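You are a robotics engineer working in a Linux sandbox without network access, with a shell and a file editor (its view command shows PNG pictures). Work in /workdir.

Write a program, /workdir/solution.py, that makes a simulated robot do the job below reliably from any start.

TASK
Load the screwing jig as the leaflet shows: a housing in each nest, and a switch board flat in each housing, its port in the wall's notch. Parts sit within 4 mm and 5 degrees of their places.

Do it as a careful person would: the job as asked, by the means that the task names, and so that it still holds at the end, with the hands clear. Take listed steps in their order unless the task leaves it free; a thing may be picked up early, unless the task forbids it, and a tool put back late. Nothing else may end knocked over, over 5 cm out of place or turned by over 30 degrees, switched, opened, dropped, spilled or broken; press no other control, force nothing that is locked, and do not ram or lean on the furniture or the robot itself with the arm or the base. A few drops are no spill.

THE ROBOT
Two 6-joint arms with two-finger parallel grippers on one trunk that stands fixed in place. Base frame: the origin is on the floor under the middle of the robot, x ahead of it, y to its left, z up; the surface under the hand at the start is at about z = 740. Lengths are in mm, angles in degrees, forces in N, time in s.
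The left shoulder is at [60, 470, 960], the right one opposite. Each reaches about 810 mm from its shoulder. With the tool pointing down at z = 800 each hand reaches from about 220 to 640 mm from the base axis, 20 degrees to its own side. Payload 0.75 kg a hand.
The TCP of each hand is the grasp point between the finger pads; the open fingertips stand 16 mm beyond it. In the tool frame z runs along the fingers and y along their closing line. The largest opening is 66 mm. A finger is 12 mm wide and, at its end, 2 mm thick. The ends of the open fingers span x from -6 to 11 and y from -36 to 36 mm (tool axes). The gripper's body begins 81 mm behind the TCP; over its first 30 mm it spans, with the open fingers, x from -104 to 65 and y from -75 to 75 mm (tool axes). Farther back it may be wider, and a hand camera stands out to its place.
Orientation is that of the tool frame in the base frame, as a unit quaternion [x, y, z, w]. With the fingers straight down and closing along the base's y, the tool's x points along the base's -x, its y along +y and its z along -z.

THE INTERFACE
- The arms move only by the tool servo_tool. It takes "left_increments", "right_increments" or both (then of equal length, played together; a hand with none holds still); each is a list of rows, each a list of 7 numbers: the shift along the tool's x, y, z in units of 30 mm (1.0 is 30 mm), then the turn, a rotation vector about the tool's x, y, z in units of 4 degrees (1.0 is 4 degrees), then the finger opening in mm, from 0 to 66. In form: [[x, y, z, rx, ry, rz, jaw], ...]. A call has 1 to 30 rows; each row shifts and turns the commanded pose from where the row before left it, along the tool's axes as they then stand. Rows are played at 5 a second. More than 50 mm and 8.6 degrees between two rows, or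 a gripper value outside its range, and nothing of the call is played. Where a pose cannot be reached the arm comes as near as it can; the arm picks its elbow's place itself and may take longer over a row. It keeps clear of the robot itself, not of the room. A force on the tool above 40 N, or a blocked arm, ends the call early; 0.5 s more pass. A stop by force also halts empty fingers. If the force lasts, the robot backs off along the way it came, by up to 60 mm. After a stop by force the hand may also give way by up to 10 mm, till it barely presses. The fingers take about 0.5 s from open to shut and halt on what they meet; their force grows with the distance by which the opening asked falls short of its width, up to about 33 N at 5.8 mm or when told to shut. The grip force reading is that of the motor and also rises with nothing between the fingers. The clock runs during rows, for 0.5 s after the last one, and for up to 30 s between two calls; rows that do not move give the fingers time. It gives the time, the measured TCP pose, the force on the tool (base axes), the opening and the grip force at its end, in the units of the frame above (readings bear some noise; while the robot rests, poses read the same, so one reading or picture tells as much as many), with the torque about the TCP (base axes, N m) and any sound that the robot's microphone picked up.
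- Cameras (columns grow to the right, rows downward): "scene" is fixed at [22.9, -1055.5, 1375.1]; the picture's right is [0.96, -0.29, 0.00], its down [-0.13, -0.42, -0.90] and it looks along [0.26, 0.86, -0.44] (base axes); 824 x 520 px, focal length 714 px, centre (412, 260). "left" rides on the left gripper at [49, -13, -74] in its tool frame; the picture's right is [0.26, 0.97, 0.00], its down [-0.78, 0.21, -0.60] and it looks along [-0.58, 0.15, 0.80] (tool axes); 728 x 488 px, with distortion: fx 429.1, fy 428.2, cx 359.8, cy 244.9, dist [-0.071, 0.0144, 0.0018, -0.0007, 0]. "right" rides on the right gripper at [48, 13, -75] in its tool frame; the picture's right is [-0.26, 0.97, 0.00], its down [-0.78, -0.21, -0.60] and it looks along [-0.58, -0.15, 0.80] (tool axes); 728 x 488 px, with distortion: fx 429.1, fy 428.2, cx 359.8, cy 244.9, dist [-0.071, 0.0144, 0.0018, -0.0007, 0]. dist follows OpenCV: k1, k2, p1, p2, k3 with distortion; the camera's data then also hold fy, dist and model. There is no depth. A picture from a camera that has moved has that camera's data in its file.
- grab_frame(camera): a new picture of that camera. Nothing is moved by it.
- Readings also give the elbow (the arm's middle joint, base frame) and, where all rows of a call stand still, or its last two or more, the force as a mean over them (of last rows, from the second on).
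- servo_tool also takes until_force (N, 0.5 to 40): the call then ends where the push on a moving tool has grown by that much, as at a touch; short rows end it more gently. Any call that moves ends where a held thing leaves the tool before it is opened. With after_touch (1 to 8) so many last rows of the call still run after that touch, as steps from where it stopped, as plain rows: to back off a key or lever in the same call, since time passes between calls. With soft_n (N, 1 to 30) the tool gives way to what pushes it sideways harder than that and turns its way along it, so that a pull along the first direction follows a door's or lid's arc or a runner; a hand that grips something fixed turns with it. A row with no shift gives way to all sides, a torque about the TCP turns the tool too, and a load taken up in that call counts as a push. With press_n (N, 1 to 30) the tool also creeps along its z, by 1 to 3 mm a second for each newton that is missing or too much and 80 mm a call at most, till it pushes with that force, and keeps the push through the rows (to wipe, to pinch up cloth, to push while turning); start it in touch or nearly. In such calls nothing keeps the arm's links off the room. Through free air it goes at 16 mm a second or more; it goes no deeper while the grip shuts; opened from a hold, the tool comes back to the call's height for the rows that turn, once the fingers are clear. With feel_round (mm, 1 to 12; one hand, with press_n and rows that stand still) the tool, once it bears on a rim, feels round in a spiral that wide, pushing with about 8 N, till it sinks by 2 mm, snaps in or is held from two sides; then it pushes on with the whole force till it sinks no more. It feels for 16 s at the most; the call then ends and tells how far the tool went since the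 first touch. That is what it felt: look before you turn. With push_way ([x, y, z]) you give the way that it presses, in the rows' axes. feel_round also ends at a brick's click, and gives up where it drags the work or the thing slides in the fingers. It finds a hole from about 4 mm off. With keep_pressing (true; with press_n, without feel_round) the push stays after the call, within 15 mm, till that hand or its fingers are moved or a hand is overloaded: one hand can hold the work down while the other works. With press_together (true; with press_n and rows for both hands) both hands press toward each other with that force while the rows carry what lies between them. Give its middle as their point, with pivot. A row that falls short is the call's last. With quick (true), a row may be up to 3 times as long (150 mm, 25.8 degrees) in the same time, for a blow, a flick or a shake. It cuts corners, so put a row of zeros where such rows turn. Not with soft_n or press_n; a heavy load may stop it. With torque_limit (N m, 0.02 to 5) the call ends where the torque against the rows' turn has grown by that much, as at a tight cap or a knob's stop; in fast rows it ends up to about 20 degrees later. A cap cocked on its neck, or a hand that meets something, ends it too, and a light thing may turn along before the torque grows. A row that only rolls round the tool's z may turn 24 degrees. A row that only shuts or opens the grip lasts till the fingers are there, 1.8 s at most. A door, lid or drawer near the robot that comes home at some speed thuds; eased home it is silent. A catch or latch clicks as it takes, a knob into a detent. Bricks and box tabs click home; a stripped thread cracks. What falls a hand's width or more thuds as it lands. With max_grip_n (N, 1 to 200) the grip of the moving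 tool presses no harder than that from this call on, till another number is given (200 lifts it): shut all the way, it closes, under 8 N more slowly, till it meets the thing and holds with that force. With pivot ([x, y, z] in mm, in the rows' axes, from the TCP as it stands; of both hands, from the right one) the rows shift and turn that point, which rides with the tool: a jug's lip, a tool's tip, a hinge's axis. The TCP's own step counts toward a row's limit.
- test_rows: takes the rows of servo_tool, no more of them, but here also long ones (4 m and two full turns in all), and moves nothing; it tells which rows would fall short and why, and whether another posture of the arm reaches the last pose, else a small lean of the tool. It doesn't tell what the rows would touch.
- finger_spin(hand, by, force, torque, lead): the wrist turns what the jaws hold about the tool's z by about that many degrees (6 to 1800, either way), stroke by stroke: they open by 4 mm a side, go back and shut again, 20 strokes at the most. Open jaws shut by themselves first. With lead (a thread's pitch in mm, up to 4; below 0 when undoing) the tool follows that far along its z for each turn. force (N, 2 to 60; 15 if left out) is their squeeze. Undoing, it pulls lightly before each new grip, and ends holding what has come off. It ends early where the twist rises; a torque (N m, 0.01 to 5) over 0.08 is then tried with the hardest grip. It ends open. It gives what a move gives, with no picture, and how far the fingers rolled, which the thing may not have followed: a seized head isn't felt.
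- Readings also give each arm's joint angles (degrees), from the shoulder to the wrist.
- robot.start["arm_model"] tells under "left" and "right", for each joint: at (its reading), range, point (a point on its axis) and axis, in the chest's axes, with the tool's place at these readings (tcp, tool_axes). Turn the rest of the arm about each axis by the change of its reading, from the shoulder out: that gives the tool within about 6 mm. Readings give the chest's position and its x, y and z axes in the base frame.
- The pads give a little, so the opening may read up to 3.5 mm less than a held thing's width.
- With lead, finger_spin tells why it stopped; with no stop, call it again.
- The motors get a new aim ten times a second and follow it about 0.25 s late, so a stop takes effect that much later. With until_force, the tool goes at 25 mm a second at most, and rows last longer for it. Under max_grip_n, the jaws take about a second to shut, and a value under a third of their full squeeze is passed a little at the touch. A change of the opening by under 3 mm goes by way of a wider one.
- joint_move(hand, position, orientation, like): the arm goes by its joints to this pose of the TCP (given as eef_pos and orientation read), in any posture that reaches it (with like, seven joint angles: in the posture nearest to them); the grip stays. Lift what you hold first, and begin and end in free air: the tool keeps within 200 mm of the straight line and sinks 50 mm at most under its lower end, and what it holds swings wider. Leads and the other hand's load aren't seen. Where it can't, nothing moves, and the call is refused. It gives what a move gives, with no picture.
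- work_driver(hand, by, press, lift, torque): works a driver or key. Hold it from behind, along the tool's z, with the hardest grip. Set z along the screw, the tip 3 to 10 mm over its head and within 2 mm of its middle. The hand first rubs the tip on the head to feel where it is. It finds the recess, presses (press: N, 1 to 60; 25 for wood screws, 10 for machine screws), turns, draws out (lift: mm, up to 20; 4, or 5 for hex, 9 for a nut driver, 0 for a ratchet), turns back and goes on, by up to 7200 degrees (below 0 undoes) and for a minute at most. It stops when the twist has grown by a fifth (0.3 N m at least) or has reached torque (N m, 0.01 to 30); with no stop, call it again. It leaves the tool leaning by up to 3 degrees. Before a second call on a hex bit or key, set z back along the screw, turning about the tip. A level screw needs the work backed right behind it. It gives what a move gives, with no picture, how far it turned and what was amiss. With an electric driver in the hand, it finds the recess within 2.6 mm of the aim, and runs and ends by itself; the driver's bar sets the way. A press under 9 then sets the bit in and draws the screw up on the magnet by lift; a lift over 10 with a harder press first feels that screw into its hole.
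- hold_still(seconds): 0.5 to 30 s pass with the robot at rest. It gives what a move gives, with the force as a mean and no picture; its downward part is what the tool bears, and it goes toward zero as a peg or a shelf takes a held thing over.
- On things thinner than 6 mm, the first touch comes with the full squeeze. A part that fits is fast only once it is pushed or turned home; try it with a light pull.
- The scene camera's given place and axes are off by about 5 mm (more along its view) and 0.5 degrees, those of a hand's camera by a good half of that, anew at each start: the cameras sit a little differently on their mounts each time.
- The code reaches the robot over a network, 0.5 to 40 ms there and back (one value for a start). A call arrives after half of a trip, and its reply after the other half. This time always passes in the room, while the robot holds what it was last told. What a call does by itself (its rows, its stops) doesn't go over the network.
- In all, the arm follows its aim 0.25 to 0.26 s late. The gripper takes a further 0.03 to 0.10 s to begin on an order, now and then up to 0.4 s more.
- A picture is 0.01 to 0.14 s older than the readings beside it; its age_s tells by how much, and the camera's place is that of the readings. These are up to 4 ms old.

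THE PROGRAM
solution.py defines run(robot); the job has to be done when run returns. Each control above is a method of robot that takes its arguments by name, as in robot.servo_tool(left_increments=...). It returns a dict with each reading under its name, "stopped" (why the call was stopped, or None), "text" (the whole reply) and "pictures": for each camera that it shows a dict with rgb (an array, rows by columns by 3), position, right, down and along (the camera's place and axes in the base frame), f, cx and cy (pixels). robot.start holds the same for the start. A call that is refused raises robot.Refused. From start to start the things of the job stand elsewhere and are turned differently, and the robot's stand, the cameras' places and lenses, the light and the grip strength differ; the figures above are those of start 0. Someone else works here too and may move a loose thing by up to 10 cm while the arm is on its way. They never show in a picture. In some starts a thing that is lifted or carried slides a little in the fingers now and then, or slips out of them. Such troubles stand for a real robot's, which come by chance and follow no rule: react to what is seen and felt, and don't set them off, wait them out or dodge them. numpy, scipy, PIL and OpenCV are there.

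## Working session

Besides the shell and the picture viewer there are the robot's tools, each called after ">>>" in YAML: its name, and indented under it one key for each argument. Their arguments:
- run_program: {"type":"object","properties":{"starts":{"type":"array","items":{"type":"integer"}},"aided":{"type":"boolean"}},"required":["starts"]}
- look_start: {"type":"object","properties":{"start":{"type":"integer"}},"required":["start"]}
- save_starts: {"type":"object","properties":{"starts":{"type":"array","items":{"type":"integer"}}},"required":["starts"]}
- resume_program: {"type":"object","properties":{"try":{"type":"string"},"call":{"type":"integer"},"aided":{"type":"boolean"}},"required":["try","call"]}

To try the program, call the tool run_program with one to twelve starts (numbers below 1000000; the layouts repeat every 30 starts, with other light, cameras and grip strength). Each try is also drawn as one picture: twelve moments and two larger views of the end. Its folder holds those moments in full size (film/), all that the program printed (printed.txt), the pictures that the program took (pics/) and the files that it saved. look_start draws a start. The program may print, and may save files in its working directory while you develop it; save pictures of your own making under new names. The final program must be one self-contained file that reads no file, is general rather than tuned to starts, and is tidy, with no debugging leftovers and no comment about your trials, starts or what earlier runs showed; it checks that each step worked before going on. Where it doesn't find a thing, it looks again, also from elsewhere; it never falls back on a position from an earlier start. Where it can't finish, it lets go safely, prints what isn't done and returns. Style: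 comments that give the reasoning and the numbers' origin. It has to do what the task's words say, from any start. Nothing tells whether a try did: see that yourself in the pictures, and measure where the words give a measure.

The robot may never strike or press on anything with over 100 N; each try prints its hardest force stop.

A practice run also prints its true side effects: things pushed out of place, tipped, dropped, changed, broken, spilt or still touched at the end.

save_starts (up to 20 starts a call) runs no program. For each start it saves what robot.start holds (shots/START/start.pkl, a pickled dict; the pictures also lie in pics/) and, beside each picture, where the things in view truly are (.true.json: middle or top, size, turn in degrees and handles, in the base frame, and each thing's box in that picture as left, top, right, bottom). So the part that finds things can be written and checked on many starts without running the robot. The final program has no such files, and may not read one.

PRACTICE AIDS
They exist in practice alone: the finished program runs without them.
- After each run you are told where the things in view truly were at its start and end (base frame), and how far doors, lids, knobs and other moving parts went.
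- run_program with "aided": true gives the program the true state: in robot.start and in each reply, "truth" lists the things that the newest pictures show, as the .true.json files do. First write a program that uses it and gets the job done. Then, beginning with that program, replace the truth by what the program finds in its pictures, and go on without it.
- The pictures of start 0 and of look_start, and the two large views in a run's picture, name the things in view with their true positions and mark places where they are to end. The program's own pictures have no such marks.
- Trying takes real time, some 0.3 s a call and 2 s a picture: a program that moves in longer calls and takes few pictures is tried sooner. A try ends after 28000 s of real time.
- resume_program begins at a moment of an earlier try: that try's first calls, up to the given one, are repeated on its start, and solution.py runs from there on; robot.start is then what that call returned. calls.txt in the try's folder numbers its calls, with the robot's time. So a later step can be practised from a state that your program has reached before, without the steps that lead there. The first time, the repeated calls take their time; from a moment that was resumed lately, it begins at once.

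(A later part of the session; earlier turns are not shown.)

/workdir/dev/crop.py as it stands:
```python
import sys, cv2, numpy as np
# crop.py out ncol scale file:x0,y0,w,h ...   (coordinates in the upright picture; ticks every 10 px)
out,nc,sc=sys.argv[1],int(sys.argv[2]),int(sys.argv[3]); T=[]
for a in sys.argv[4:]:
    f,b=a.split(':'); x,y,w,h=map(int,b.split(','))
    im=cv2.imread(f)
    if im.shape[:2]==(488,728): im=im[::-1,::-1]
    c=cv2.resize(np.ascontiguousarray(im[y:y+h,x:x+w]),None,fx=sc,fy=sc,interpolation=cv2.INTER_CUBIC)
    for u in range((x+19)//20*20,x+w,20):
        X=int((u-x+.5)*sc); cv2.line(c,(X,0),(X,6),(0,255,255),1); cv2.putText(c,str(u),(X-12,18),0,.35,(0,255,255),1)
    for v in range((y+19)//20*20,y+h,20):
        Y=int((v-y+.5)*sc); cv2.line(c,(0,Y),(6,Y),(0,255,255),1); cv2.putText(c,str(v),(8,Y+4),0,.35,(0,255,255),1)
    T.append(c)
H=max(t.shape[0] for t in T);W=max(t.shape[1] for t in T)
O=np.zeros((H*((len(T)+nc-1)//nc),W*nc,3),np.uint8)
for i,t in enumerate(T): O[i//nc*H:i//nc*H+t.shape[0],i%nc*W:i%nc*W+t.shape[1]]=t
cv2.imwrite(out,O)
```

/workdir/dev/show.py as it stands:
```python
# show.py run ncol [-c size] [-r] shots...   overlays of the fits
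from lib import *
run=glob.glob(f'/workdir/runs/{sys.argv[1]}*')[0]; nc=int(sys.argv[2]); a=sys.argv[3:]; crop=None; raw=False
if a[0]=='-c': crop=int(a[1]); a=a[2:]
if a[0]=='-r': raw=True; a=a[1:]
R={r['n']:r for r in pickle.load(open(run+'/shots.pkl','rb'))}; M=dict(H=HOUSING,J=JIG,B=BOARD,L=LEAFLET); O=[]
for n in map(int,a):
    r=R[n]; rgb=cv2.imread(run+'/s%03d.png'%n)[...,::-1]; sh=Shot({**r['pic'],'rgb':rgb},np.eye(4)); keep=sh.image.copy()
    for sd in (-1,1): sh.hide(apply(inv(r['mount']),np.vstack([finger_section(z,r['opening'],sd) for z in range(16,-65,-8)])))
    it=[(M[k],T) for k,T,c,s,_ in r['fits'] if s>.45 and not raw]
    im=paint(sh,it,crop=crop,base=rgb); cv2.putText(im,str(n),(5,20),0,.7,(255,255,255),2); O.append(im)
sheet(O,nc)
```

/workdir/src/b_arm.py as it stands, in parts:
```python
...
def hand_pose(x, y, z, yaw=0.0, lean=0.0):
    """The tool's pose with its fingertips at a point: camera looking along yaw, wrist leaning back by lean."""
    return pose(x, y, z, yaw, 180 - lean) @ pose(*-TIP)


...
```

>>> resume_program:
  try: "010_start2"
  call: 222

```text
start 2: the program ran to its end; ended at 331 s after 31 calls; force stops 0; side effects: sj pcb0 is still touched; picture: runs/012_start2/film.png
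truly, at the start (base frame, mm): open fan housing middle [329.0, -27.0, 765.0], turned -83.0 degrees; switch board middle [303.0, -429.0, 755.0], turned -90.0 degrees; open fan housing middle [314.0, 113.0, 765.0], turned -89.0 degrees; switch board middle [365.0, -429.0, 755.0], turned -90.0 degrees; open fan housing middle [425.0, 229.0, 765.0], turned -82.0 degrees; switch board middle [427.0, -429.0, 755.0], turned -90.0 degrees; right spare rotor middle [377.0, -21.0, 780.0], turned to 0.0 degrees (shut 0.0, open 360.0); middle spare rotor middle [362.0, 113.0, 780.0], turned to -0.0 degrees (shut 0.0, open 360.0); left spare rotor middle [473.0, 236.0, 780.0], turned to -0.0 degrees (shut 0.0, open 360.0); leaflet middle [623.0, -197.0, 873.0], turned -91.0 degrees
truly, at the end (base frame, mm): open fan housing middle [373.0, -312.0, 775.0], turned -90.0 degrees; switch board middle [366.0, -317.0, 792.0], turned -90.0 degrees; open fan housing middle [374.0, -220.0, 775.0], turned -90.0 degrees; switch board middle [365.0, -429.0, 755.0], turned -90.0 degrees; open fan housing middle [375.0, -129.0, 775.0], turned -90.0 degrees; switch board middle [427.0, -429.0, 755.0], turned -90.0 degrees; right spare rotor middle [421.0, -312.0, 790.0], turned to -0.3 degrees (shut 0.0, open 360.0); middle spare rotor middle [422.0, -220.0, 790.0], turned to 1.0 degrees (shut 0.0, open 360.0); left spare rotor middle [424.0, -129.0, 790.0], turned to -1.6 degrees (shut 0.0, open 360.0); leaflet middle [623.0, -197.0, 873.0], turned -91.0 degrees
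truly, parts that move: right spare rotor turns from 0 (shut) to 360 (open) degrees: 0 at the start, -0.3 to 0 on the way, -0.3 at the end; middle spare rotor turns from 0 (shut) to 360 (open) degrees: -0 at the start, -0 to 1 on the way, 1 at the end; left spare rotor turns from 0 (shut) to 360 (open) degrees: -0 at the start, -1.6 to -0 on the way, -1.6 at the end
  ~ H fit[ 419.3 -318.7  746.6   -1.3   -0.4   -0.6] n197 0.59 sd[0.04 0.13 0.09 0.21 0.09 0.08]
H None None
```

```bash
cd /workdir; grep -v '~' runs/012*/log.txt | cut -c1-190
```

```text
. c1 t304 r rows8 [ 290.  -214.2  972.6   -0.1   -0.6    1. ] lag [-1.3 -4.8 -6.6] F [6.2, 6.8, 1.3] w 66.0  
# shot 1 c2 right askew [0. 0. 0.] sunk 0.0
. c3 t308 r rows16 [ 382.1 -465.8  899.5   89.7   -1.9   -0.5] lag [ 1.8 -6.5 -3.5] F [-7.4, 0.2, 0.2] w 66.0  
# shot 2 c4 right askew [ 1.  -1.1  0. ] sunk 5.9
< see_jig True
< see_housings ()
(B[ 426.2 -430.4  755.5   -1.6   -0.5   -0.3], B[ 365.7 -429.1  756.3   -1.7   -1.    -1.1], B[ 305.3 -427.4  756.1   -1.1    0.3   -1.4])
. c5 t312 r rows6 [ 307.  -406.9  829.1   89.1   -1.7   -1.1] lag [-7.3 -5.7 -7.5] F [2.8, -0.6, 2.3] w 14.7  
> settle [ 299.7 -412.6  813.6   88.9   -0.     0. ]
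 . c6 t313 r rows4 [ 299.  -410.7  814.1   88.3   -0.4   -0.3] lag [-6.6 -7.5 -8.1] F [0.9, -0.4, 3.2] w 14.7  
 . c7 t314 r rows2 [ 298.4 -412.2  812.7   88.7    0.1   -0. ] lag [ 0.1 -8.8 -5.2] F [-6.7, -1.1, 1.0] w 14.7  
 . c8 t315 r rows2 [ 300.1 -413.6  813.2   88.9    0.1    0.3] lag [-0.3 -7.7 -4.8] F [-6.9, -0.2, 1.0] w 14.7  
 . c9 t316 r rows2 [ 301.  -412.8  815.    89.    -0.1   -0.5] lag [-4.6 -6.  -3.9] F [7.9, 1.4, -3.2] w 14.7  
 . c10 t317 r rows2 [ 299.1 -412.8  813.2   89.     0.     0.1] lag [-3.7 -5.7 -6.8] F [-1.8, -2.1, 2.6] w 14.7  
< settle True
# shot 3 c11 right askew [-0.4 -1.5  0. ] sunk 5.3
board fit[ 301.9 -430.1  753.6   -1.6    0.2   -1. ] n352 0.91 sd[0.04 0.08 0.27 0.53 0.53 0.13] in hand [ -1.4  -2.4 -42.3   0.1  -1.   -0.7]
> settle [ 296.4 -415.2  786.1   88.4   -0.     0. ]
 . c12 t318 r rows5 [ 296.6 -413.7  786.6   88.4    0.2    0.5] lag [ -6.5 -10.   -8.5] F [1.7, 1.4, 3.4] w 14.7  
< settle False
# shot 4 c13 right askew [-0.4 -1.5  0. ] sunk 5.3
board fit[ 301.8 -429.9  752.8   -1.7    0.3   -0.9] n337 0.91 sd[0.04 0.07 0.19 0.42 0.4  0.12] in hand [ -0.8  -0.1 -16.5  -0.3  -0.7  -0.1]
> settle [ 296.3 -415.   776.3   88.3   -0.     0. ]
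 . c14 t320 r rows3 [ 296.4 -414.2  776.1   88.1    0.     0.1] lag [ -6.5 -10.7  -8.2] F [1.0, 1.4, 2.9] w 14.7  
< settle False
# shot 5 c15 right askew [-0.4 -1.5  0. ] sunk 5.3
board fit[ 301.8 -429.9  752.8   -1.7    0.    -0.9] n312 0.93 sd[0.04 0.07 0.17 0.4  0.37 0.12] in hand [-0.5 -0.1 -6.  -0.  -0.9  0.2]
> settle [ 296.3 -415.   770.3   88.3   -0.     0. ]
 . c16 t321 r rows2 [ 296.7 -414.6  770.    88.3   -0.2   -0.3] lag [ -6.9 -11.1  -7.9] F [1.3, 2.1, 3.9] w 14.7  
< settle True
# shot 6 c17 right askew [-0.4 -1.5  0. ] sunk 5.3
board fit[ 301.8 -429.9  752.3   -1.6    0.    -0.8] n296 0.92 sd[0.04 0.07 0.16 0.38 0.36 0.13] in hand [-0.2 -0.4 -0.4  0.4 -1.   0.1]
. c18 t322 r rows2 [ 296.4 -414.8  769.5   88.3   -0.2   -0.3] lag [ -6.6 -10.9  -7.4] F [-0.8, 1.5, 4.7] w 9.0  
# shot 7 c19 right askew [-0.4 -1.5  0. ] sunk 5.3
board fit[ 301.7 -429.9  752.4   -1.6   -0.2   -0.7] n268 0.92 sd[0.05 0.07 0.17 0.41 0.39 0.14] in hand [-0.  -0.3  0.2  0.2 -1.   0.1]
. c20 t324 r rows5 [ 294.8 -408.5  797.1   87.9   -1.8   -0.2] lag [ 1.6 -6.3 -2.6] F [-1.1, -1.0, -5.8] w 9.0  
# shot 8 c21 right askew [-0.4 -1.5  0. ] sunk 5.3
< see_held [15.  -5.6 16.9 90.  -0.1  0.9]
> travel right [ 358.9 -302.3  841.3   88.5   -0.9    0.1] B[ 299.9 -423.2  779.7   -2.1   -0.3    0.9] 
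 . c22 t326 r rows10 [ 359.7 -299.8  849.9   88.4   -2.4   -0.8] lag [-0.8 -2.5 -8.6] F [-6.6, -5.3, 0.5] w 9.0  
# shot 9 c23 right askew [-0.4 -1.5  0. ] sunk 5.3
< see_held [15.1 -5.6 16.9 90.  -0.   1.1]
H fit[ 419.1 -319.5  747.2   -1.1   -0.2   -0.9] n206 0.84 sd[0.07 0.22 0.1  0.34 0.11 0.07] [-0.3  4.3 51.4  2.1 -0.6 -0.6]
> settle [ 360.2 -304.3  828.    89.    -0.2   -0.2]
 . c24 t328 r rows4 [ 361.5 -303.   829.3   88.9   -0.5   -0.3] lag [ -6.1  -5.9 -12.6] F [1.5, -0.2, 3.5] w 9.0  
< settle False
# shot 10 c25 right askew [-0.4 -1.5  0. ] sunk 5.3
< see_held [15.1 -5.6 16.9 90.   0.1  1. ]
H fit[ 419.5 -319.3  746.9   -1.1   -0.4   -0.8] n221 0.76 sd[0.05 0.13 0.08 0.23 0.1  0.06] [ 1.2  0.7 31.6  0.2  0.2  0. ]
> settle [ 360.5 -304.1  812.6   88.9   -0.3   -0.5]
 . c26 t329 r rows4 [ 360.3 -303.   811.8   88.9   -0.2   -0.4] lag [ -5.9  -7.  -11.8] F [1.1, -0.1, 3.4] w 9.0  
< settle False
# shot 11 c27 right askew [-0.4 -1.5  0. ] sunk 5.3
< see_held [15.1 -5.6 16.9 90.  -0.1  1.1]
H fit[ 419.3 -319.1  746.5   -1.1   -0.4   -0.5] n199 0.69 sd[0.04 0.12 0.09 0.2  0.08 0.06] [ 0.1  0.8 14.7 -0.4 -0.1 -0. ]
> settle [ 360.3 -304.1  805.2   88.9   -0.6   -0.3]
 . c28 t331 r rows2 [ 360.3 -304.8  806.2   88.6   -0.2   -0.2] lag [ -4.5  -8.8 -12.8] F [0.8, 1.6, 3.2] w 9.0  
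< settle False
# shot 12 c29 right askew [-0.4 -1.5  0. ] sunk 5.3
< see_held [15.1 -5.6 16.9 90.  -0.1  1.1]
H None None
```

```bash
cd /workdir; python3 dev/show.py 012 2 2 6 8 9 10 12
```

```text
(no output)
```

View /tmp/m0.png

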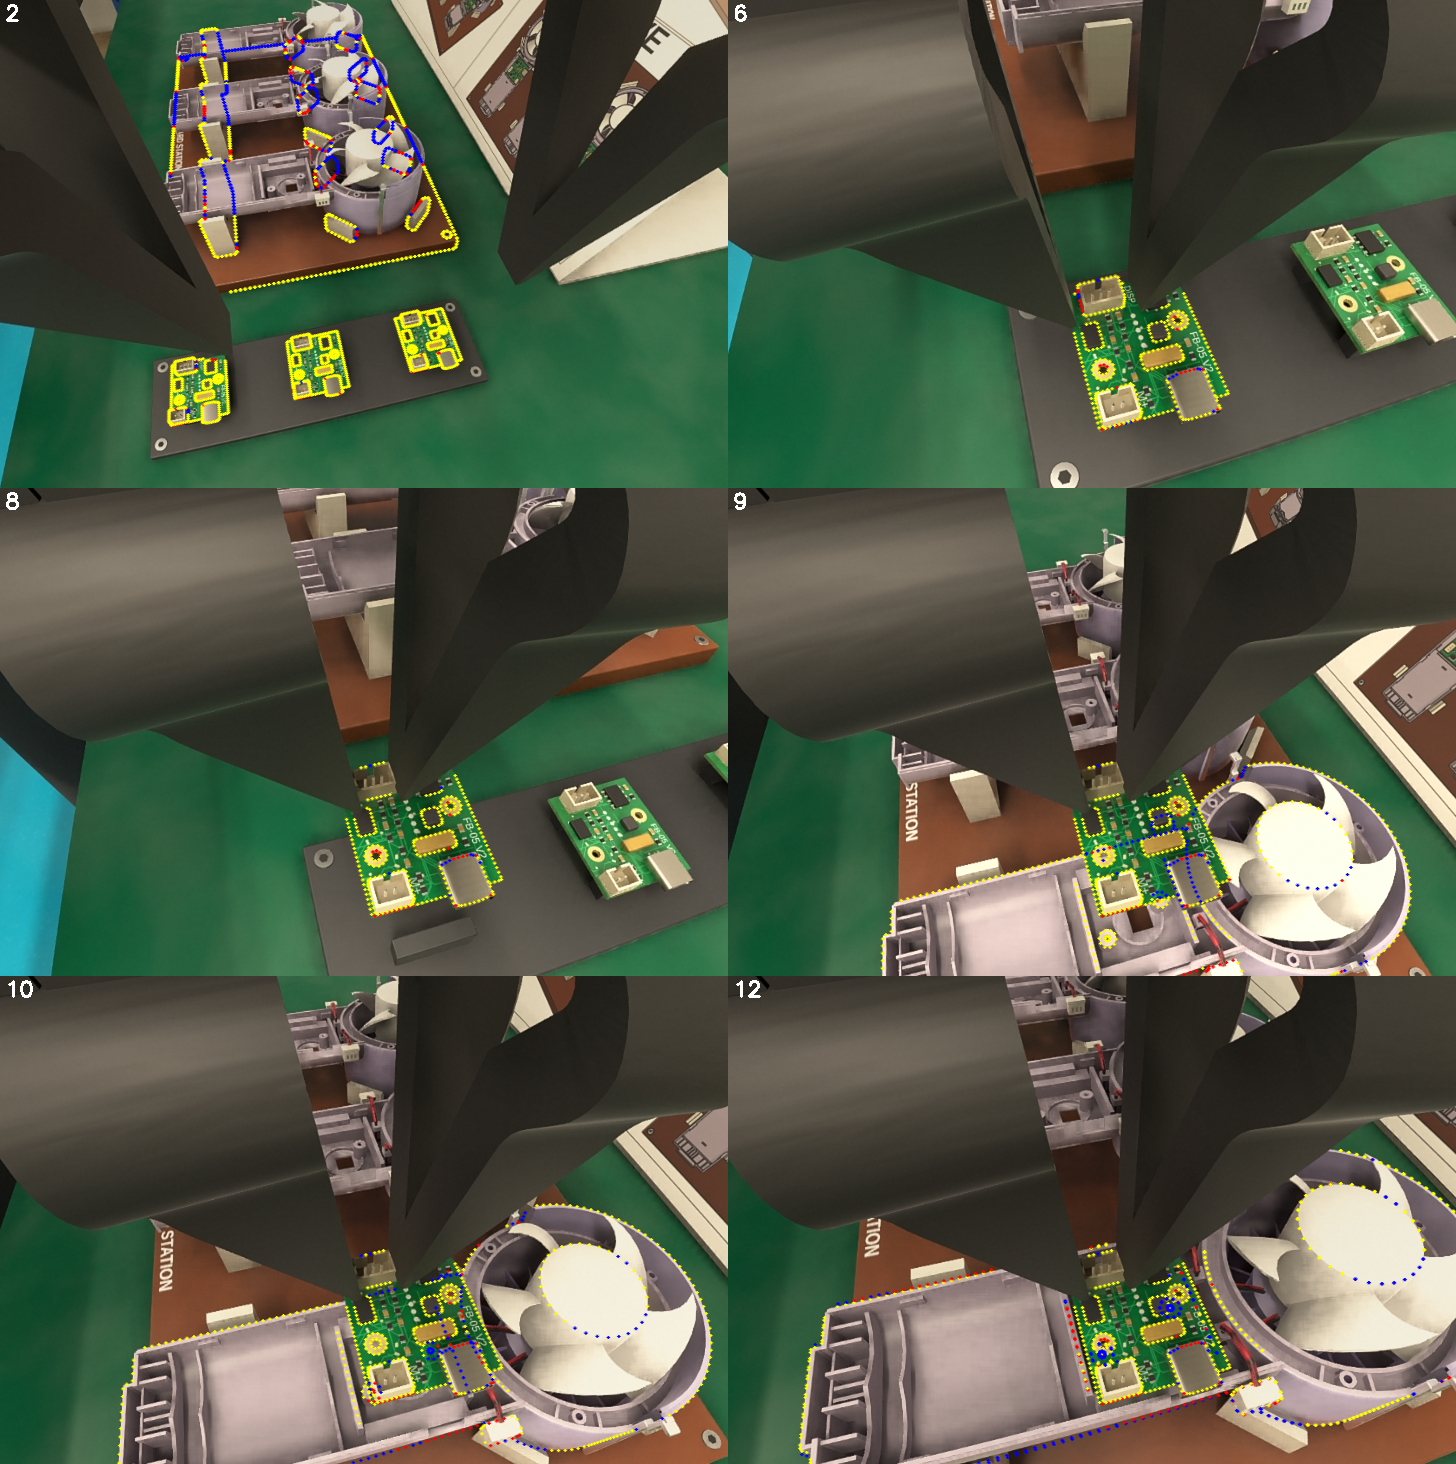

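```bash
cd /workdir
python3 dev/crop.py /tmp/m0.png 1 2 runs/012*/s012.png:50,180,678,308 runs/012*/s010.png:50,200,678,288 2>&1 || python3 dev/crop.py /tmp/m0.png 1 2 runs/012_start2/s012.png:50,180,678,308 runs/012_start2/s010.png:50,200,678,288; python3 dev/crop.py /tmp/m1.png 2 3 runs/010_start2/s023.png:230,140,260,230 runs/010_start2/s071.png:240,170,260,230
```

```text
[ WARN:0@0.019] global loadsave.cpp:275 findDecoder imread_('runs/012*/s012.png'): can't open/read file: check file path/integrity
Traceback (most recent call last):
  File "/workdir/dev/crop.py", line 7, in <module>
    if im.shape[:2]==(488,728): im=im[::-1,::-1]
       ^^^^^^^^
AttributeError: 'NoneType' object has no attribute 'shape'
```

View /tmp/m0.png

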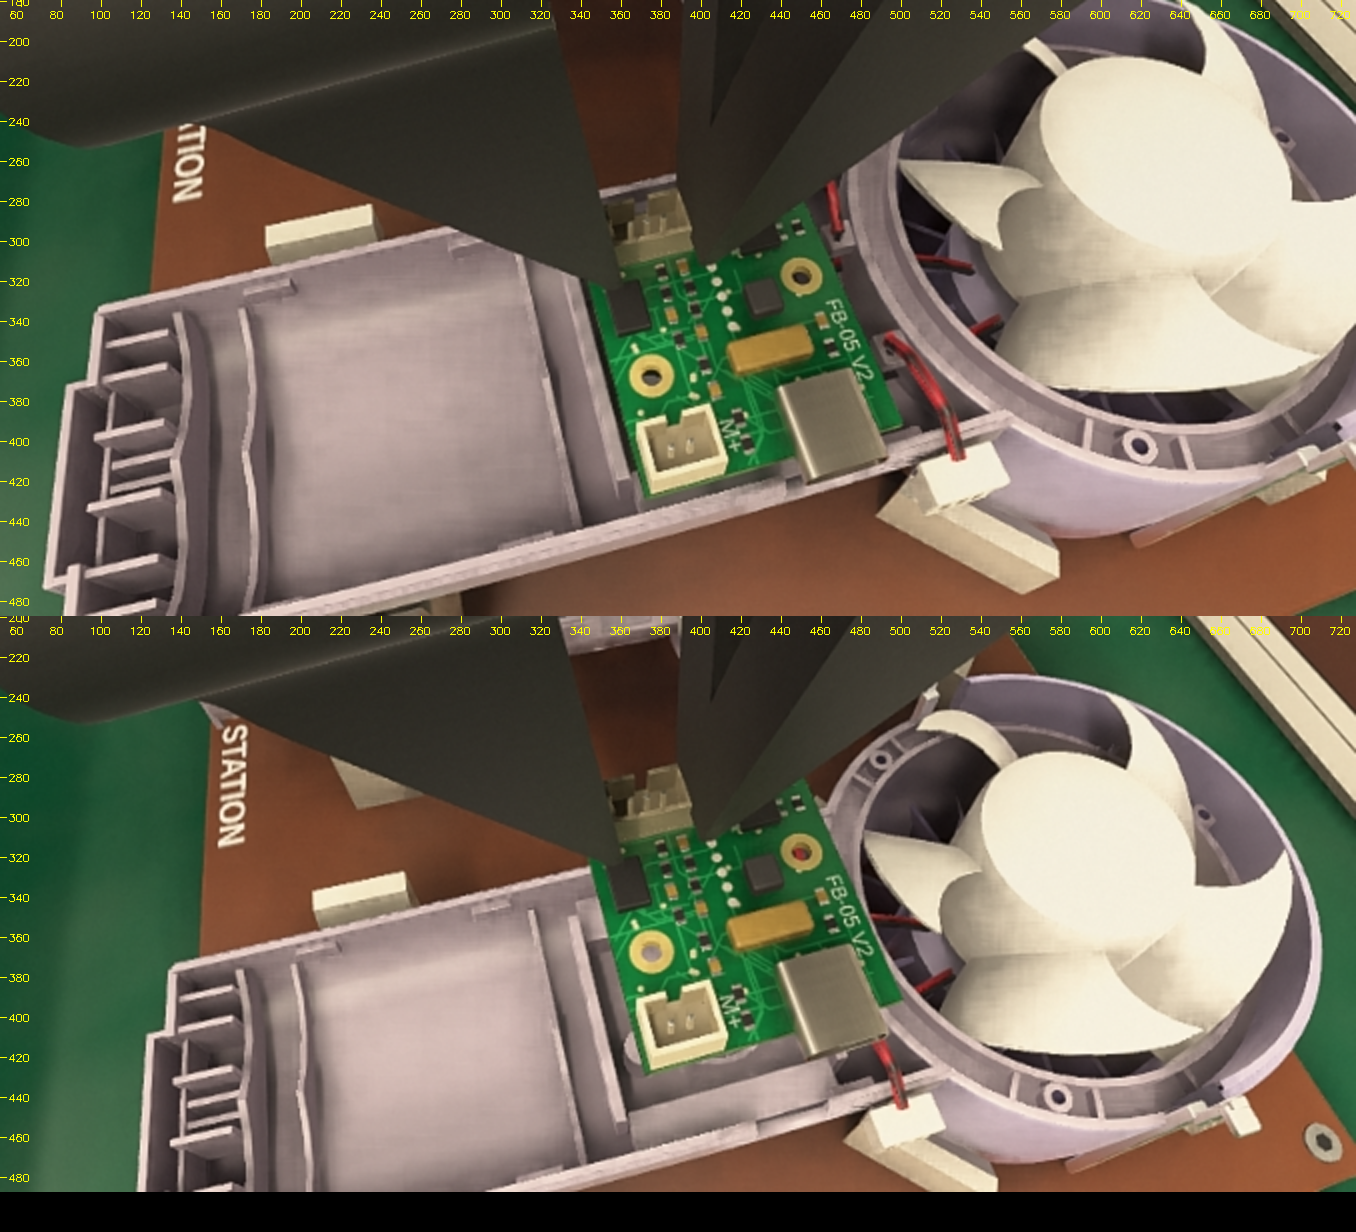

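View /tmp/m1.png

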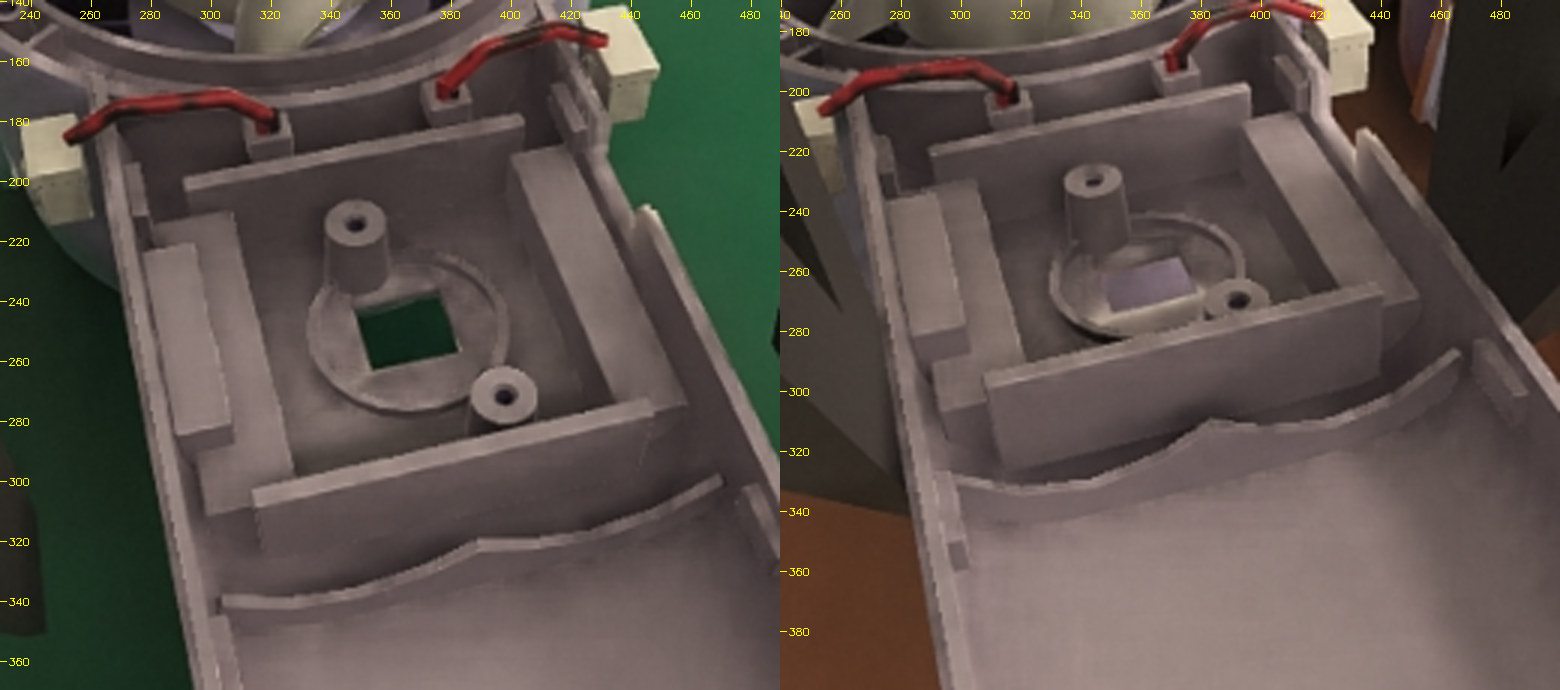

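```bash
cd /workdir && ls -la . src dev runs && wc src/*
```

```text
.:
total 100
drwxr-xr-x 10 agent agent  4096 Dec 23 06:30 .
drwxr-xr-x 22 root  root   4096 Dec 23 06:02 ..
drwxr-xr-x  2 agent agent  4096 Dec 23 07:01 dev
drwxr-xr-x  2 agent agent  4096 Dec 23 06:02 pics
drwxr-xr-x 14 agent agent  4096 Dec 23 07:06 runs
drwxr-xr-x 32 agent agent  4096 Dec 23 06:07 shots
-rw-r--r--  1 agent agent 57031 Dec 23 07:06 solution.py
drwxr-xr-x  2 agent agent  4096 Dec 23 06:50 src
drwxr-xr-x  3 agent agent  4096 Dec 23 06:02 start0
drwxr-xr-x  2 agent agent  4096 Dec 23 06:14 v2
drwxr-xr-x  2 agent agent  4096 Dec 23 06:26 v3

dev:
total 160
drwxr-xr-x  2 agent agent 4096 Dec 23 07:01 .
drwxr-xr-x 10 agent agent 4096 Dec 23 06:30 ..
-rw-r--r--  1 agent agent  913 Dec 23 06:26 an3.py
-rw-r--r--  1 agent agent 1669 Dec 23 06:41 an5.py
-rw-r--r--  1 agent agent 1128 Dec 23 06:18 b_cams.pkl
-rw-r--r--  1 agent agent 2570 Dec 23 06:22 b_fit.pkl
-rw-r--r--  1 agent agent 1377 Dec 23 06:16 ba.py
-rw-r--r--  1 agent agent 2020 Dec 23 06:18 ba_b.py
-rw-r--r--  1 agent agent 2504 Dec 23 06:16 ba_h.py
-rw-r--r--  1 agent agent 2152 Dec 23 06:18 ba_j.py
-rwxr-xr-x  1 agent agent  215 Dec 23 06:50 build.sh
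-rw-r--r--  1 agent agent 7939 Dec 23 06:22 core0.py
-rw-r--r--  1 agent agent  988 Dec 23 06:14 crop.py
-rw-r--r--  1 agent agent 4798 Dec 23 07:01 debug.py
-rw-r--r--  1 agent agent 1065 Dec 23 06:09 e1.py
-rw-r--r--  1 agent agent  986 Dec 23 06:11 e2.py
-rw-r--r--  1 agent agent 1838 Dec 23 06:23 e3.py
-rw-r--r--  1 agent agent 1036 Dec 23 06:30 e4.py
-rw-r--r--  1 agent agent  819 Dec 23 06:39 e5.py
-rw-r--r--  1 agent agent 2851 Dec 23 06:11 explib.py
-rw-r--r--  1 agent agent 3431 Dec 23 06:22 fit.py
-rw-r--r--  1 agent agent 1170 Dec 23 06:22 fit1.py
-rw-r--r--  1 agent agent 3344 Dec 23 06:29 fitf.py
-rw-r--r--  1 agent agent  616 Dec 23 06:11 geo.py
-rw-r--r--  1 agent agent 1290 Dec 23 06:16 h_cams.pkl
-rw-r--r--  1 agent agent 3259 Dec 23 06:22 h_fit.pkl
-rw-r--r--  1 agent agent 1128 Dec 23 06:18 j_cams.pkl
-rw-r--r--  1 agent agent 2372 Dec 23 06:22 j_fit.pkl
-rw-r--r--  1 agent agent 1541 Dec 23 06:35 lay.py
-rw-r--r--  1 agent agent 1560 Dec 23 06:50 lib.py
-rw-r--r--  1 agent agent 3834 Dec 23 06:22 models0.py
-rw-r--r--  1 agent agent  440 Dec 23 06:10 mont.py
-rw-r--r--  1 agent agent 2288 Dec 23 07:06 res.py
-rw-r--r--  1 agent agent  830 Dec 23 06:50 show.py
-rw-r--r--  1 agent agent 1395 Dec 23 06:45 t1.py
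-rw-r--r--  1 agent agent 1135 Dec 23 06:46 t2.py
-rw-r--r--  1 agent agent  884 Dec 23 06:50 t3.py
-rw-r--r--  1 agent agent 1658 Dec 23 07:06 x1.py

runs:
total 56
drwxr-xr-x 14 agent agent 4096 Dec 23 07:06 .
drwxr-xr-x 10 agent agent 4096 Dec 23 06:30 ..
drwxr-xr-x  3 agent agent 4096 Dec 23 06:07 003_start2
drwxr-xr-x  4 agent agent 4096 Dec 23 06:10 004_start0
drwxr-xr-x  4 agent agent 4096 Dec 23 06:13 005_start2
drwxr-xr-x  4 agent agent 4096 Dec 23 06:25 006_start1
drwxr-xr-x  4 agent agent 4096 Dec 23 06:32 007_start0
drwxr-xr-x  4 agent agent 4096 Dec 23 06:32 007_start1
drwxr-xr-x  4 agent agent 4096 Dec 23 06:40 008_start3
drwxr-xr-x  4 agent agent 4096 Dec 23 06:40 008_start4
drwxr-xr-x  4 agent agent 4096 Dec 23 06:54 009_start2
drwxr-xr-x  4 agent agent 4096 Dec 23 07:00 010_start2
drwxr-xr-x  4 agent agent 4096 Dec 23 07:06 011_start2
drwxr-xr-x  4 agent agent 4096 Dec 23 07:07 012_start2

src:
total 64
drwxr-xr-x  2 agent agent  4096 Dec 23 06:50 .
drwxr-xr-x 10 agent agent  4096 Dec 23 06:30 ..
-rw-r--r--  1 agent agent 20678 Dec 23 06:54 a_vision.py
-rw-r--r--  1 agent agent  9117 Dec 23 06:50 b_arm.py
-rw-r--r--  1 agent agent 18492 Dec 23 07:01 c_job.py
  399  2812 20678 src/a_vision.py
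  194  1089  9117 src/b_arm.py
  358  2253 18492 src/c_job.py
  951  6154 48287 total
```

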